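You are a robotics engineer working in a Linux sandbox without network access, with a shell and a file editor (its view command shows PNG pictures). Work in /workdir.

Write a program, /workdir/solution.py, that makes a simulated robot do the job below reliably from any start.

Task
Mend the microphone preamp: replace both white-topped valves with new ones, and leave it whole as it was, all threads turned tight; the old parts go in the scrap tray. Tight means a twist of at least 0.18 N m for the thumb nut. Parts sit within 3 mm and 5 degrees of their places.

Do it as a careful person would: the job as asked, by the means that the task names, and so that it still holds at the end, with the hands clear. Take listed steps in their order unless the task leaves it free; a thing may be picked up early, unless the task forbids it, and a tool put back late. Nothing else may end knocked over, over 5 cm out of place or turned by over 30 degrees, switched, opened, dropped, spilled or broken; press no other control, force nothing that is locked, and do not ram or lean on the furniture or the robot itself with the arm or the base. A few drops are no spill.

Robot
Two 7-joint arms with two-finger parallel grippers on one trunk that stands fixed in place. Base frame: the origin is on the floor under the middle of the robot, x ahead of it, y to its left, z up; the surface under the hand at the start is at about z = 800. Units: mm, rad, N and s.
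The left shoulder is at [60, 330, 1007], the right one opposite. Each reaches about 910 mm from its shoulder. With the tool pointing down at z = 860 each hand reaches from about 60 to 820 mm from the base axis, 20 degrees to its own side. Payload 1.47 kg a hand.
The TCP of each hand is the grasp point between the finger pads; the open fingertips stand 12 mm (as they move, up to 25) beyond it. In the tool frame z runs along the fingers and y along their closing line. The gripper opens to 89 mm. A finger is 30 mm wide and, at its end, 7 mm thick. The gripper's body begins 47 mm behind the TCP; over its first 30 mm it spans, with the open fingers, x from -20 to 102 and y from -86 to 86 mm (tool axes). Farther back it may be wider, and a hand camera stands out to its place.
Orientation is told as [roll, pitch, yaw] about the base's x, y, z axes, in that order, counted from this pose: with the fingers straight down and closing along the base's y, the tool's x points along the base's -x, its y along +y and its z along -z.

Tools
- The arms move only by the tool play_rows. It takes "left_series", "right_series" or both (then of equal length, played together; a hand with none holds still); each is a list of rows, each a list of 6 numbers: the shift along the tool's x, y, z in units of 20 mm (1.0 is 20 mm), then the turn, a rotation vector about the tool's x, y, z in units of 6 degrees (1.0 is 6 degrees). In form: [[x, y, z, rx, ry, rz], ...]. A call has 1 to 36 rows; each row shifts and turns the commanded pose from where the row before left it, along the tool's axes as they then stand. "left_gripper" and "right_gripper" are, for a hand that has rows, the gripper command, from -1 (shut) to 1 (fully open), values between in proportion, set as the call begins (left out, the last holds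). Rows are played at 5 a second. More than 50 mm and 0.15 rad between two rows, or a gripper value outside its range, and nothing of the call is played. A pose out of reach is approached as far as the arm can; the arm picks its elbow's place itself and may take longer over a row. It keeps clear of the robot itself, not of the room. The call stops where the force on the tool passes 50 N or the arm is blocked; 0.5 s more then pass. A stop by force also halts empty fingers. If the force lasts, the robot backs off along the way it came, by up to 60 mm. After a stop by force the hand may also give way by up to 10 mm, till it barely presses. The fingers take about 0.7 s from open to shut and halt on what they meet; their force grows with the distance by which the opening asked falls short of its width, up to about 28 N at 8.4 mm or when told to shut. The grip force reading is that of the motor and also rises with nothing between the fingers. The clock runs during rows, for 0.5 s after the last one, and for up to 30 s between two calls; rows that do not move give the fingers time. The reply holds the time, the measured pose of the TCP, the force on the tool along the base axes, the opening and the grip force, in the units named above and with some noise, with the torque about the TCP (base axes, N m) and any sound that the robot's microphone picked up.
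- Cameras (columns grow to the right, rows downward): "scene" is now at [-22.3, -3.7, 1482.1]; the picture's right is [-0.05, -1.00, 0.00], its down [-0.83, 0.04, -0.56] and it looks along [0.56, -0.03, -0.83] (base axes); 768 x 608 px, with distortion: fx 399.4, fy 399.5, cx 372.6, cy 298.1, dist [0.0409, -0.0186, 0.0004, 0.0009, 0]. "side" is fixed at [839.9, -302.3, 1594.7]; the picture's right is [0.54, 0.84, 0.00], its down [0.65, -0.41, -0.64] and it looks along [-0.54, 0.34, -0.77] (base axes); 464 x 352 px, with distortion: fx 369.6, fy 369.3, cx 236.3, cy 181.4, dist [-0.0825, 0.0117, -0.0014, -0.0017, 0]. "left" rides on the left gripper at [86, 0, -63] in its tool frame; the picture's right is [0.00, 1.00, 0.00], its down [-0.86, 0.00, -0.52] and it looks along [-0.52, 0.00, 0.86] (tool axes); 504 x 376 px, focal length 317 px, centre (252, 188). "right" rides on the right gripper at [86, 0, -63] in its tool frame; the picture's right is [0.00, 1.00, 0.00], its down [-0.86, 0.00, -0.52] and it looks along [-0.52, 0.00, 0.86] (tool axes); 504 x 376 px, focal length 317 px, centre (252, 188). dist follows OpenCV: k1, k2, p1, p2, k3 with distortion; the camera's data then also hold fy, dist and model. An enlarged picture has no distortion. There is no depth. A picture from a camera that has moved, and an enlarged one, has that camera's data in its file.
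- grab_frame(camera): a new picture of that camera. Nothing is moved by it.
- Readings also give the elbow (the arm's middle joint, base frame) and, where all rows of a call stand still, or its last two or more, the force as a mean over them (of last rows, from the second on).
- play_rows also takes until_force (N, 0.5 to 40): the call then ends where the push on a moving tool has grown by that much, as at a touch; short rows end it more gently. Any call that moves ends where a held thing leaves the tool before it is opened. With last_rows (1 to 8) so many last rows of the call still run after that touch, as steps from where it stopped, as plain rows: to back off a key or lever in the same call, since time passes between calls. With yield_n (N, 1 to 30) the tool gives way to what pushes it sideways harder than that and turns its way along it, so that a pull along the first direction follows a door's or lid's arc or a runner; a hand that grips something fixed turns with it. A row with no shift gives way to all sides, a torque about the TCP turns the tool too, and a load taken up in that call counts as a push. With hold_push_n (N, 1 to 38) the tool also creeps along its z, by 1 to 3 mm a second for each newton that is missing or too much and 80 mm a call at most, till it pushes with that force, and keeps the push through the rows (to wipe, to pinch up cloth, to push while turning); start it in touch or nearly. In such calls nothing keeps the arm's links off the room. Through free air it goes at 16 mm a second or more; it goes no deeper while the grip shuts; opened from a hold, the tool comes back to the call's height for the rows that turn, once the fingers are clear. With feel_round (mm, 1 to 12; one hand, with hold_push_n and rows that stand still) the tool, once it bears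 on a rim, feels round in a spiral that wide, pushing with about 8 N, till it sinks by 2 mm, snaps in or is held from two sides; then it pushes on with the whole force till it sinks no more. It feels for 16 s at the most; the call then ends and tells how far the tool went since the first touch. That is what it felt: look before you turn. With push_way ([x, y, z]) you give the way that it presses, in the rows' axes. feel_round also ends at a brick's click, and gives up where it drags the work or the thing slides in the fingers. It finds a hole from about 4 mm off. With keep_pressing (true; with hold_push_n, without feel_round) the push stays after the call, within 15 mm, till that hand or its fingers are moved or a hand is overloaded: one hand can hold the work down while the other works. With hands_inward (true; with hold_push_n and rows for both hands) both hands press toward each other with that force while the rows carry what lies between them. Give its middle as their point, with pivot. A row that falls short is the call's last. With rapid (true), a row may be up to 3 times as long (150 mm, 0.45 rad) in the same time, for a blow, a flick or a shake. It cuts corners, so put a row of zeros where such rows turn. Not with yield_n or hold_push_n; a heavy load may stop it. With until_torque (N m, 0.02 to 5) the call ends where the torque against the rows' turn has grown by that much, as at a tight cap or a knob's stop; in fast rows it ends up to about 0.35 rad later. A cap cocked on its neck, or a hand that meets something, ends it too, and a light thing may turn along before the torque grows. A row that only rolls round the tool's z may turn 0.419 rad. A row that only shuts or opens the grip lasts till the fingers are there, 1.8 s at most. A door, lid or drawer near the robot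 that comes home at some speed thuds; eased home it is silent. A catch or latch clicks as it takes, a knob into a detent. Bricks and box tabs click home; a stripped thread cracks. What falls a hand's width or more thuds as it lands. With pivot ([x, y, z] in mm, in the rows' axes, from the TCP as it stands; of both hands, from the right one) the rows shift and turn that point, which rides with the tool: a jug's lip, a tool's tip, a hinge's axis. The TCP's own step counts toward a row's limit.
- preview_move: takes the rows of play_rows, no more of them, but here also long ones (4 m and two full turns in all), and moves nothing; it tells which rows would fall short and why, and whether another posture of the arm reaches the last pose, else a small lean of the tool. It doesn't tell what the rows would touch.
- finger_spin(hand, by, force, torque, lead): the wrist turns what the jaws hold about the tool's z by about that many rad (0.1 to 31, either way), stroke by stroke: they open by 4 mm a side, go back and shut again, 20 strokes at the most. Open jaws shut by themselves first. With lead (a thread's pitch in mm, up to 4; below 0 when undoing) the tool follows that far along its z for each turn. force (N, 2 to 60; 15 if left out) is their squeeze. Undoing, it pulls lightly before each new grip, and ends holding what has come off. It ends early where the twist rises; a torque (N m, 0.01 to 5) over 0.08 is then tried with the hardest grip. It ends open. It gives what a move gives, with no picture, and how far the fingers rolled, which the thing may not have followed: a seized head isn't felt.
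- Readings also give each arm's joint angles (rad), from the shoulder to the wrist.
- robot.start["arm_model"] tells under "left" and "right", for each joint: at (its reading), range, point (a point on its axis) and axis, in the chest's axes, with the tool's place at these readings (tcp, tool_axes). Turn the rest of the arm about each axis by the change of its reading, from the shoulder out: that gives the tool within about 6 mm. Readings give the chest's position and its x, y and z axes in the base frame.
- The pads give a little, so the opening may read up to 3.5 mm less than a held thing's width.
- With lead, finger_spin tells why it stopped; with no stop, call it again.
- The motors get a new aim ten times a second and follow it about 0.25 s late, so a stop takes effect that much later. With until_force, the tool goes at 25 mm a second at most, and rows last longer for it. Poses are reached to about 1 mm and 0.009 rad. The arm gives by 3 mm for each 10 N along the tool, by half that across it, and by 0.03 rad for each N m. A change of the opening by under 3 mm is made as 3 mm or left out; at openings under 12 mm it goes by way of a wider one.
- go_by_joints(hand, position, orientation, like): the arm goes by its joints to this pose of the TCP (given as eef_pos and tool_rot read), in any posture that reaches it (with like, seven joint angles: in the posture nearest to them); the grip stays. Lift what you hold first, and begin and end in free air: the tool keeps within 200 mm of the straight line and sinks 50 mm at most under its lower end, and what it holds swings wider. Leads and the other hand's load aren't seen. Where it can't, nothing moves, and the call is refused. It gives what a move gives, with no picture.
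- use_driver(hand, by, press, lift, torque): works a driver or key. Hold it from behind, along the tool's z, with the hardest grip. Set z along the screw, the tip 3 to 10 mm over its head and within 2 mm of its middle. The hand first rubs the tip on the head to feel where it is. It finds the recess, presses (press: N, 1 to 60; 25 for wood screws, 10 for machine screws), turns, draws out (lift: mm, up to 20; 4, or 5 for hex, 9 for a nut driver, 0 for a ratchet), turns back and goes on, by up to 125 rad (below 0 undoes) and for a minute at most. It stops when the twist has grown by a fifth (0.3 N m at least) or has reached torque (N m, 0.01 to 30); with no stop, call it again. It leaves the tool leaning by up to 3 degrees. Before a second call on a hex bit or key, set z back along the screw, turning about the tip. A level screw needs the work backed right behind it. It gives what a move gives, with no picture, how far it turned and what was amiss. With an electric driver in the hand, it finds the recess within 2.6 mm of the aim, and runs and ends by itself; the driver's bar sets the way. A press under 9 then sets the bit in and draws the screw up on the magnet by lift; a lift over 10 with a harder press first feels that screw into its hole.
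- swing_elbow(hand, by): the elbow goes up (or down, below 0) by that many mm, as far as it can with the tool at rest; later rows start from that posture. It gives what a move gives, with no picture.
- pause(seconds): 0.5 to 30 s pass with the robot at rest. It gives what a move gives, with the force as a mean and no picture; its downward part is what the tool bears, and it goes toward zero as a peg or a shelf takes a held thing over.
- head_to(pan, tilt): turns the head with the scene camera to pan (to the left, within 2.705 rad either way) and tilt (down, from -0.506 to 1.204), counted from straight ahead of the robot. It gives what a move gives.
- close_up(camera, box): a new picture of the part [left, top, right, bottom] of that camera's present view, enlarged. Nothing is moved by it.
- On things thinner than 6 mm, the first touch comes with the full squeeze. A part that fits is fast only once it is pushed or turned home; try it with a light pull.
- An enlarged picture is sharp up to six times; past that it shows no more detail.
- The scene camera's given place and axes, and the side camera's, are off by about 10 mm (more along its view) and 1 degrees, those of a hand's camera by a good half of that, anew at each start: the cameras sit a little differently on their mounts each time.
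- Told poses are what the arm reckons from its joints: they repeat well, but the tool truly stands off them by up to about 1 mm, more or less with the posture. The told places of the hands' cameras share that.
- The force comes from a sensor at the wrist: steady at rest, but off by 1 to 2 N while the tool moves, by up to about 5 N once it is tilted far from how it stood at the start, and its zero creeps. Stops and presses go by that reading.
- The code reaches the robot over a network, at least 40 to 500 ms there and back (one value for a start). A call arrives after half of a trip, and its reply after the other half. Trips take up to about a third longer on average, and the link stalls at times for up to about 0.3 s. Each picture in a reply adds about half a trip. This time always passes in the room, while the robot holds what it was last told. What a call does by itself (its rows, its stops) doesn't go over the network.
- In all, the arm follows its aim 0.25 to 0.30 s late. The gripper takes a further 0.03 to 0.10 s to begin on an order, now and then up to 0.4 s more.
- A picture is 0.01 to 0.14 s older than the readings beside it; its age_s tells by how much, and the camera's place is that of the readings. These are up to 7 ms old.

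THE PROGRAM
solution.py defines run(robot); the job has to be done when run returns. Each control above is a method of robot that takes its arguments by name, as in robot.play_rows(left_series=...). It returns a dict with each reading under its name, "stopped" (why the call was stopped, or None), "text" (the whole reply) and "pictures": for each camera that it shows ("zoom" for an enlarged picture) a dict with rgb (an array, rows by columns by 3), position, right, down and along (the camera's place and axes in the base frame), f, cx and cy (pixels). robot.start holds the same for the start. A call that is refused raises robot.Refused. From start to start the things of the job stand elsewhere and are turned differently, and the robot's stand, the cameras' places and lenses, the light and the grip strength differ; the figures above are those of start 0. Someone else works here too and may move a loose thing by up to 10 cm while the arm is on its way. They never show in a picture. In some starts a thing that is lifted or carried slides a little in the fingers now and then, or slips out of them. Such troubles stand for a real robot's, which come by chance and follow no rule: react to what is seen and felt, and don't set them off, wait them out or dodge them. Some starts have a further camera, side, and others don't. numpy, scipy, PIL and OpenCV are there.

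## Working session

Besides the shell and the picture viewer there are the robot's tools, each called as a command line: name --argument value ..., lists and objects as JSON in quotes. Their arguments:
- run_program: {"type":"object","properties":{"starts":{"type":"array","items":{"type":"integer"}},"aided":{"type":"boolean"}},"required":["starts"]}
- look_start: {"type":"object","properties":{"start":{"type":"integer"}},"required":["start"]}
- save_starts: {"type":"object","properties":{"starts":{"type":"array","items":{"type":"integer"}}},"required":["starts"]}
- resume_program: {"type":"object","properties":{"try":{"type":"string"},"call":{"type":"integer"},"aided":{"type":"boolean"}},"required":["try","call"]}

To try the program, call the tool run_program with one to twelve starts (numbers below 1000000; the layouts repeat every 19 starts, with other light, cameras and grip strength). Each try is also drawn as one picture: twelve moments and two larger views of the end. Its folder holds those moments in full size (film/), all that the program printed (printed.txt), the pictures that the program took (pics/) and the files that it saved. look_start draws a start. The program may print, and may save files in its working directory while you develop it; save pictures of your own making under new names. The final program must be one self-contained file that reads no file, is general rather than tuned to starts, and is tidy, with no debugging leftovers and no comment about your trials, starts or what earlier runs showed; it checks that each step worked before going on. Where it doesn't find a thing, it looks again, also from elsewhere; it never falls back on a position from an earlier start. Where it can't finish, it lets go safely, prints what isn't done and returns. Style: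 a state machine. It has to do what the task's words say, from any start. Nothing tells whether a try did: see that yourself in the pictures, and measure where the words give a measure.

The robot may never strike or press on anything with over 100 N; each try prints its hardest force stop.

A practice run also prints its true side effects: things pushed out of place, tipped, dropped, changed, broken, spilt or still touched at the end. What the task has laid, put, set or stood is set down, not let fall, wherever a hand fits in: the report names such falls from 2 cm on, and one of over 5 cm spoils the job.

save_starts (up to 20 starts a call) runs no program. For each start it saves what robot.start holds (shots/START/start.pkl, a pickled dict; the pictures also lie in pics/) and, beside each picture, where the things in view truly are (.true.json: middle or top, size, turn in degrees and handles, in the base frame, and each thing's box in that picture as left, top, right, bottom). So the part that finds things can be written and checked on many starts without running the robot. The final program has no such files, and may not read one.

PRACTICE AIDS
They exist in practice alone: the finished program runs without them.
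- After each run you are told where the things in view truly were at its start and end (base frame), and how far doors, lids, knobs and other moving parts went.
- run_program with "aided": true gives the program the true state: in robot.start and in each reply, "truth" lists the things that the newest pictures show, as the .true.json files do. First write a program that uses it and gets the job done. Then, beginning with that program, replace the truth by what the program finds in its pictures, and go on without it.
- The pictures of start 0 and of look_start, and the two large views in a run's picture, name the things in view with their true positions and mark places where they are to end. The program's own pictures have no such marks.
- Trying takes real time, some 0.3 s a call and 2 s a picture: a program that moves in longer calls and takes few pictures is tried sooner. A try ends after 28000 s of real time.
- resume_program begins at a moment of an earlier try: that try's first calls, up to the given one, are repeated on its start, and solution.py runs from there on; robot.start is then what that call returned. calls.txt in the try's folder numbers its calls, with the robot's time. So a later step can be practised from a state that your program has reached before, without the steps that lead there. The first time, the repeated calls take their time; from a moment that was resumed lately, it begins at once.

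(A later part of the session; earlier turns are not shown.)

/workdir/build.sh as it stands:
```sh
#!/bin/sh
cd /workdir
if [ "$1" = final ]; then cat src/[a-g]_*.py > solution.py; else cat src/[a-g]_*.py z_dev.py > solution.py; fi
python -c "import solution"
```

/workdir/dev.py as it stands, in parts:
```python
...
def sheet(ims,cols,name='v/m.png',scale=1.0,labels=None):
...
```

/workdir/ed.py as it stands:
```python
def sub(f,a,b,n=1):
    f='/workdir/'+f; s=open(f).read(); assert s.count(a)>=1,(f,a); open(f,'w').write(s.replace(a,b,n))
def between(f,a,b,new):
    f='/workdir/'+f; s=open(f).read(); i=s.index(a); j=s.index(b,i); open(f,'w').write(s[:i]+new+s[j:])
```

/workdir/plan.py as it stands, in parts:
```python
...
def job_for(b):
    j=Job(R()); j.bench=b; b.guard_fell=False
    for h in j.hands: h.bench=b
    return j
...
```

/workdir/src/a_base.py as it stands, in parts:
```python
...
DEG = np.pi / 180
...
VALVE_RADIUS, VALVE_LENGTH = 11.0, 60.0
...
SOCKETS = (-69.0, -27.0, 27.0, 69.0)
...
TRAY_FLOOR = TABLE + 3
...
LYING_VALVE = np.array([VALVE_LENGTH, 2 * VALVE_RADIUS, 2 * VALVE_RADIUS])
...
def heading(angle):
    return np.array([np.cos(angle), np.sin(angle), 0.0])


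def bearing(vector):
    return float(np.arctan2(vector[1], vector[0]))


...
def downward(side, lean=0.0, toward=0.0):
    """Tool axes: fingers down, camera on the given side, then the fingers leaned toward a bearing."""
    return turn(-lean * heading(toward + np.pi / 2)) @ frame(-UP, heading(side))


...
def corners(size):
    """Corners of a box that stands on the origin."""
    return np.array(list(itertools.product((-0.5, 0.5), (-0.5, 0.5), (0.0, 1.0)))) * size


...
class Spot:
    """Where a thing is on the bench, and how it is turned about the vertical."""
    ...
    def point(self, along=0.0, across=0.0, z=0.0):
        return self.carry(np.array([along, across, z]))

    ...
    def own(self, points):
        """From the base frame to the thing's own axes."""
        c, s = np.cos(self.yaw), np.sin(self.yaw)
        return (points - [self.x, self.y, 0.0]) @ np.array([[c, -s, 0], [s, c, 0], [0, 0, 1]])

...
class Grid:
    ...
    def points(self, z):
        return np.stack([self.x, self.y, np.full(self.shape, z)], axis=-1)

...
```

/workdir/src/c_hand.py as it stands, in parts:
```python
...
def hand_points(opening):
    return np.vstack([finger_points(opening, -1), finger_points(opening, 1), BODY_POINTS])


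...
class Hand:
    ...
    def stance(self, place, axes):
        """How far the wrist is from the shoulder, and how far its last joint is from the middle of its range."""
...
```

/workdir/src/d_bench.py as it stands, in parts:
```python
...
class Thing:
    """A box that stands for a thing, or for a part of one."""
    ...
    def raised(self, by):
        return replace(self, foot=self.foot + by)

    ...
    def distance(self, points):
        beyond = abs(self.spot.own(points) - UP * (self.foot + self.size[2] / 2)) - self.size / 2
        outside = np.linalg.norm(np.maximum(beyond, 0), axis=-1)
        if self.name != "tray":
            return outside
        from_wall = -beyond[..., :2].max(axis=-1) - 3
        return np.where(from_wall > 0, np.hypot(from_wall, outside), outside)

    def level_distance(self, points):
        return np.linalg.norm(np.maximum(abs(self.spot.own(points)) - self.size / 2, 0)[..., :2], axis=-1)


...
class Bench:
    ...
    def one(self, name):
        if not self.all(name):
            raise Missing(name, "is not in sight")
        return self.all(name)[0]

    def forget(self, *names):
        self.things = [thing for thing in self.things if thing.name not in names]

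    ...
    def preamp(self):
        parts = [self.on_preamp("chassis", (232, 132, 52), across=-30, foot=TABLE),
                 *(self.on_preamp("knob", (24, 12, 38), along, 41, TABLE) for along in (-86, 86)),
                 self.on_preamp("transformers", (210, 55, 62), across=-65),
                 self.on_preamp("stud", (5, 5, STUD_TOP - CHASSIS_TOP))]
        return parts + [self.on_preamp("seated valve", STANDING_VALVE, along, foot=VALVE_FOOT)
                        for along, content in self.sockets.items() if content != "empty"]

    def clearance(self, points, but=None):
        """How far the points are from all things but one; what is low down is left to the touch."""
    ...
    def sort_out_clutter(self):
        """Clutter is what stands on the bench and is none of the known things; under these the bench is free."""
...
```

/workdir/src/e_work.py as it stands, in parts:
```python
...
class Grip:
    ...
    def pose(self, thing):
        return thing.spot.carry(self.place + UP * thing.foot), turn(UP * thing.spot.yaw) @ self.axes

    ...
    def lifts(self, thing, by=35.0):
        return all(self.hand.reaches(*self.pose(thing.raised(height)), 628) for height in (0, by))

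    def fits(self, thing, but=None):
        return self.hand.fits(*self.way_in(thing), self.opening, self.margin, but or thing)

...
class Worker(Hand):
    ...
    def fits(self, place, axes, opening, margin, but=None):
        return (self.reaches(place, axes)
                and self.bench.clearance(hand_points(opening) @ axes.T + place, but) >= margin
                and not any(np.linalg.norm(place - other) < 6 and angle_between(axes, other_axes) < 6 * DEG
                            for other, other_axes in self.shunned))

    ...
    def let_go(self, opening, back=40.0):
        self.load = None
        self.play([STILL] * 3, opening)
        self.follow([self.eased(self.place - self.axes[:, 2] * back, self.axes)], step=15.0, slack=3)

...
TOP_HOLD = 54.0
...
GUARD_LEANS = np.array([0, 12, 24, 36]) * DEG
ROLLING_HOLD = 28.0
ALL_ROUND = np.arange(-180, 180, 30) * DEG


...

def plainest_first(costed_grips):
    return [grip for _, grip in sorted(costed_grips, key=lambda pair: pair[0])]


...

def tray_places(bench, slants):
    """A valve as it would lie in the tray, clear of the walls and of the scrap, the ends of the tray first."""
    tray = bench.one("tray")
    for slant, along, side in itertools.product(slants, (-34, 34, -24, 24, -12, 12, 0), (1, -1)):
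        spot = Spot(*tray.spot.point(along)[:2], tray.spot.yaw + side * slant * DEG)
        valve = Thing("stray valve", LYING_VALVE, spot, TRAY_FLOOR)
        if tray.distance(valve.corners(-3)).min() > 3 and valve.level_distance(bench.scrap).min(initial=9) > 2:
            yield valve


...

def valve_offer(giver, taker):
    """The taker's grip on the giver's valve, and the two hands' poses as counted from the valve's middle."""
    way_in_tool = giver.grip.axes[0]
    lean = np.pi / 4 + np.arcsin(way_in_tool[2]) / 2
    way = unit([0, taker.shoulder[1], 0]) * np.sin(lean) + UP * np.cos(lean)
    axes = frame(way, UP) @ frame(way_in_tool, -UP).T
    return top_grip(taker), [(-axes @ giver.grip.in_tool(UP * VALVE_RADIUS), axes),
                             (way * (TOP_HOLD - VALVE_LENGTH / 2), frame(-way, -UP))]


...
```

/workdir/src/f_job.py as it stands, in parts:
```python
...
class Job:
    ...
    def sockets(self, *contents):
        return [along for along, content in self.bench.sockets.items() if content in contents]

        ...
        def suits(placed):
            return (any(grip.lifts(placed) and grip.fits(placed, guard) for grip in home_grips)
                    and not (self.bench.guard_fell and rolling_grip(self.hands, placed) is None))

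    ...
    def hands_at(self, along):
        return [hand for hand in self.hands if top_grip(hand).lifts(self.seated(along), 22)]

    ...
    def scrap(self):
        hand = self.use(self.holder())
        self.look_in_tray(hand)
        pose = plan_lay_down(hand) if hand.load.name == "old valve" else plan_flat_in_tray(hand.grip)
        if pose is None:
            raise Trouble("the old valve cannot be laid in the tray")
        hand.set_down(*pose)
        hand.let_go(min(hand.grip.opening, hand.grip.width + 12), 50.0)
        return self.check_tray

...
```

```bash
cd /workdir && cat > t2.py <<'EOF'
from ed import *
between('src/e_work.py','def tray_places','def valve_offer','''def tray_places(bench):
    """A valve as it would lie in the tray, clear of the walls and of the scrap, and how ill that place suits.

    Best is to lie across an end of the tray."""
    tray = bench.one("tray")
    for slant, along in itertools.product(range(-180, 180, 15), range(-32, 33, 8)):
        spot = Spot(*tray.spot.point(along)[:2], tray.spot.yaw + slant * DEG)
        valve = Thing("stray valve", LYING_VALVE, spot, TRAY_FLOOR)
        if tray.distance(valve.corners(-3)).min() > 3 and valve.level_distance(bench.scrap).min(initial=9) > 2:
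            yield abs(abs(slant) - 90) / 2 - 2 * abs(along), valve


def plan_lay_down(hand):
    """A pose in which a valve held by its top leans into the tray, as flat as can be; or None."""
    poses = []
    for (cost, valve), lean in itertools.product(tray_places(hand.bench), np.array([60, 45, 38, 30]) * DEG):
        axes = downward(valve.spot.yaw, lean, valve.spot.yaw)
        rest = max(6 * np.sin(lean), VALVE_RADIUS * np.sin(lean) - 7 * np.cos(lean))
        place = valve.spot.point(VALVE_LENGTH / 2 - 4, 0, TRAY_FLOOR + rest) - axes[:, 2] * TOP_HOLD
        poses.append((cost - lean / DEG, (place, axes)))
    return next((pose for margin, stretch in ((4, 330), (2, 300), (1, 270)) for pose in best_first(poses)
                 if hand.stance(*pose)[0] > stretch and hand.fits(*pose, TRAY_OPENING, margin)), None)


def plan_flat_in_tray(grip):
    """A pose in which a grip on a lying valve lays it in the tray; or None."""
    places = best_first(tray_places(grip.hand.bench))
    return next((grip.pose(valve) for valve in places if grip.lifts(valve) and grip.fits(valve)), None)


''')
sub('src/e_work.py','''def plainest_first(costed_grips):
    return [grip for _, grip in sorted(costed_grips, key=lambda pair: pair[0])]''','''def best_first(costed_choices):
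    return [choice for _, choice in sorted(costed_choices, key=lambda pair: pair[0])]''')
sub('src/e_work.py','plainest_first','best_first',9)
sub('src/e_work.py','ROLLING_HOLD = 28.0\n','ROLLING_HOLD = 28.0\nTRAY_OPENING = 30.0\n')
sub('src/f_job.py','''        hand.let_go(min(hand.grip.opening, hand.grip.width + 12), 50.0)''','''        hand.let_go(TRAY_OPENING if hand.load.name == "old valve" else hand.grip.opening, 50.0)''')
EOF
python t2.py && ./build.sh && cat > t3.py <<'EOF'
from plan import *
B=pickle.load(open('benches.pkl','rb'))
rng=np.random.default_rng(0)
for k in sorted(B):
    b=B[k]; b.sort_out_clutter(); j=job_for(b); b.forget('nut','guard'); b.sockets=dict(zip(SOCKETS,('sound','old','sound','old'))); tray=b.one('tray'); out=[]; t=time.time()
    def plan(along):
        for h in j.hands_at(along):
            p=plan_lay_down(h)
            if p is not None:
                p,a=p; c=p+a[:,2]*54-heading(bearing(a[:,2]))*26
                return f"{h.name[0]}{np.arccos(-a[2,2])/DEG:.0f}@{tray.spot.own(c)[0]:.0f}/{h.stance(p,a)[0]:.0f}/{b.clearance(hand_points(30)@a.T+p):.0f}",Spot(*c[:2],bearing(a[:,2]))
        return 'NONE',None
    d,s=plan(-27); out.append(d); b.sockets[-27]='empty'
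    for s in [s]+[Spot(*tray.spot.point(a,c)[:2],y*DEG) for a,c,y in ((0,0,90),(12,0,70),(-12,0,110),(0,0,0),(0,22,0),(0,-22,0),(0,0,40))]:
        b.scrap=Thing('v',LYING_VALVE,s,TRAY_FLOOR).points(); out.append(plan(69)[0])
    print(k,' '.join(out),f'{time.time()-t:.0f}s',flush=True)
EOF
python t3.py
```

```text
0 l38@24/347/4 l45@-24/355/5 l38@32/311/2 l30@-24/357/7 l38@32/311/2 NONE NONE NONE NONE 0s
1 l45@-24/365/6 l38@24/341/6 l38@32/421/2 l45@-24/365/6 l38@24/341/6 NONE NONE NONE NONE 1s
2 l38@-24/462/6 l45@24/395/7 l38@32/363/2 l45@-24/361/7 l38@32/363/2 NONE NONE NONE NONE 1s
3 l45@24/411/7 l30@-24/412/5 l38@32/310/2 l30@-24/412/5 l30@24/440/5 NONE NONE NONE NONE 0s
4 l38@24/344/4 l45@-24/353/5 l38@32/309/2 l30@-32/383/3 l30@24/439/5 NONE NONE NONE NONE 0s
5 l38@24/355/5 l45@-24/330/3 l30@-32/299/1 l30@-32/299/1 l30@32/279/3 NONE NONE NONE NONE 1s
6 l45@-24/339/7 l38@24/382/4 l38@32/348/2 l45@-24/339/7 l38@32/348/2 NONE NONE NONE NONE 0s
7 l45@-24/364/6 l38@24/340/6 l38@32/420/2 l45@-24/364/6 l38@24/340/6 NONE NONE NONE NONE 1s
8 l45@-24/349/7 l38@24/389/4 l38@32/354/2 l45@-24/349/7 l38@32/354/2 NONE NONE NONE NONE 1s
9 l45@-24/350/6 l30@24/367/5 l38@32/404/2 l45@-24/350/6 l30@24/367/5 NONE NONE NONE NONE 1s
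10 l45@24/497/6 l30@-24/453/5 l38@32/325/2 l30@-24/453/5 l30@24/478/5 NONE NONE NONE NONE 0s
11 l45@-24/389/6 l45@24/336/6 l30@-32/326/4 l45@-24/389/6 l45@24/336/6 NONE l30@24/287/6 r38@-24/438/4 l45@-32/427/2 1s
12 l38@24/335/4 l45@-24/344/5 l30@32/406/4 l30@-24/346/5 l30@16/418/6 NONE NONE NONE NONE 0s
13 l45@-24/352/6 l30@24/369/5 l38@32/407/2 l45@-24/352/6 l30@24/369/5 NONE NONE NONE NONE 1s
14 l45@-24/333/7 l38@24/370/4 l38@32/335/2 l45@-24/333/7 l30@16/433/5 NONE NONE NONE NONE 1s
15 l38@24/346/4 l45@-24/354/5 l38@32/311/2 l30@-24/387/4 l30@24/439/5 NONE NONE NONE NONE 0s
16 l45@-24/410/6 r45@24/608/6 r38@-32/558/2 r38@-24/623/6 r45@24/608/6 NONE NONE NONE NONE 1s
17 l38@24/334/4 l45@-24/343/5 l30@32/405/4 l30@-32/340/2 l30@32/405/4 NONE NONE NONE NONE 1s
18 l45@-24/366/7 r45@24/554/6 r38@32/595/2 r30@-24/510/5 r45@24/554/6 NONE NONE NONE NONE 0s
```

```bash
cd /workdir && cat > t2.py <<'EOF'
from ed import *
between('src/e_work.py','def tray_places','def plan_flat_in_tray','''def tray_places(bench):
    """How ill a place in the tray suits, and a valve as it would lie there, clear of the walls.

    Best is across an end of the tray, worst is on the scrap."""
    tray = bench.one("tray")
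    for slant, along in itertools.product(range(-180, 180, 15), range(-32, 33, 8)):
        spot = Spot(*tray.spot.point(along)[:2], tray.spot.yaw + slant * DEG)
        valve = Thing("stray valve", LYING_VALVE, spot, TRAY_FLOOR)
        if tray.distance(valve.corners(-3)).min() > 3:
            on_scrap = valve.level_distance(bench.scrap).min(initial=9) < 2
            yield abs(abs(slant) - 90) / 2 - 2 * abs(along) + 1000 * on_scrap, valve.raised(10 * on_scrap)


def plan_lay_down(hand):
    """A pose in which a valve held by its top leans into the tray, as flat as can be; or None."""
    choices = []
    for (cost, valve), lean in itertools.product(tray_places(hand.bench), np.array([60, 45, 38, 30]) * DEG):
        axes = downward(valve.spot.yaw, lean, valve.spot.yaw)
        rest = max(6 * np.sin(lean), VALVE_RADIUS * np.sin(lean) - 7 * np.cos(lean))
        place = valve.spot.point(VALVE_LENGTH / 2 - 4, 0, valve.foot + rest) - axes[:, 2] * TOP_HOLD
        choices += [(cost - lean / DEG + tightness, (place, axes, margin))
                    for margin, stretch, tightness in ((4, 330, 0), (2, 300, 200), (1, 270, 400))
                    if hand.stance(place, axes)[0] > stretch]
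    return next(((place, axes) for place, axes, margin in best_first(choices)
                 if hand.fits(place, axes, TRAY_OPENING, margin)), None)


''')
EOF
python t2.py && ./build.sh && python t3.py | head -8;  (timeout 500 python plan.py 17 5 > v/plan.txt 2>&1 ); cut -c1-250 v/plan.txt
cat > t4.py <<'EOF'
from plan import *
def draw(b,name):
    g=b.grid; s=3
    im=np.zeros(g.shape+(3,),np.uint8); im[b.top]=(90,90,90); im[b.free]=(160,160,160); im[b.clutter]=(90,40,40)
    im=cv2.resize(im,None,fx=s,fy=s,interpolation=cv2.INTER_NEAREST)
    for t in b.preamp()+b.things:
        c=cv2.convexHull(np.int32(((t.corners()[:,:2]-g.low)/g.step*s)[:,::-1])); cv2.polylines(im,[c],True,(255,255,0) if 'valve' in t.name else (0,255,255),1)
    return im[::-1,::-1][120:-20,120:-100]
ims=[];lab=[]
for n in ('0_2','1_7','1_14','1_16','2_14'):
    b=pickle.load(open(f'v/fail_{n}.pkl','rb')); ims.append(draw(b,n)); lab.append(n)
sheet(ims,5,labels=lab,scale=0.5)
EOF
python t4.py
```

```text
0 l38@24/347/4 l45@-24/355/5 l38@32/311/2 l30@-24/357/7 l38@32/311/2 l38@32/356/6 l38@32/356/6 l38@32/356/6 l38@32/356/6 1s
1 l45@-24/365/6 l38@24/341/6 l38@32/421/2 l45@-24/365/6 l38@24/341/6 l45@32/372/4 l45@32/372/4 l45@32/372/4 l45@32/372/4 1s
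2 l38@-24/462/6 l45@24/395/7 l38@32/363/2 l45@-24/361/7 l38@32/363/2 l45@-32/451/4 l45@-32/451/4 l45@-32/451/4 l45@-32/451/4 1s
3 l45@24/411/7 l30@-24/412/5 l38@32/310/2 l30@-24/412/5 l30@24/440/5 l45@-32/465/4 l45@-32/465/4 l45@-32/465/4 l45@-32/465/4 1s
4 l38@24/344/4 l45@-24/353/5 l38@32/309/2 l30@-32/383/3 l30@24/439/5 l38@32/353/6 l38@32/353/6 l38@32/353/6 l38@32/353/6 1s
5 l38@24/355/5 l45@-24/330/3 l30@-32/299/1 l30@-32/299/1 l30@32/279/3 l45@24/340/8 l45@24/340/8 l45@24/340/8 l45@24/340/8 1s
6 l45@-24/339/7 l38@24/382/4 l38@32/348/2 l45@-24/339/7 l38@32/348/2 l38@32/349/4 l38@32/349/4 l38@32/349/4 l38@32/349/4 1s
7 l45@-24/364/6 l38@24/340/6 l38@32/420/2 l45@-24/364/6 l38@24/340/6 l45@32/371/4 l45@32/371/4 l45@32/371/4 l45@32/371/4 1s
5 stud(374,61)  nutl(632,145,-30) guardl(664,65,15) pulll38 pulll45 pick(433,214,-38)l77Fo32 ho[520,151,894] pick(543,151,-111)l0Fo34 ho[520,148,896] backlT nutl 2s
17 stud(400,13)  nutl(640,-23,-30) guardl(728,73,30) pulll38 pulll45 pick(614,145,128)l183Fo29 ho[470,104,956] pick(562,25,75)l16Fo29 ho[470,100,956] backlT nutl 3sTraceback (most recent call last):
  File "/workdir/t3.py", line 16, in <module>
    print(k,' '.join(out),f'{time.time()-t:.0f}s',flush=True)
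    ~~~~~^^^^^^^^^^^^^^^^^^^^^^^^^^^^^^^^^^^^^^^^^^^^^^^^^^^^
BrokenPipeError: [Errno 32] Broken pipe
Exception ignored on flushing sys.stdout:
BrokenPipeError: [Errno 32] Broken pipe
```

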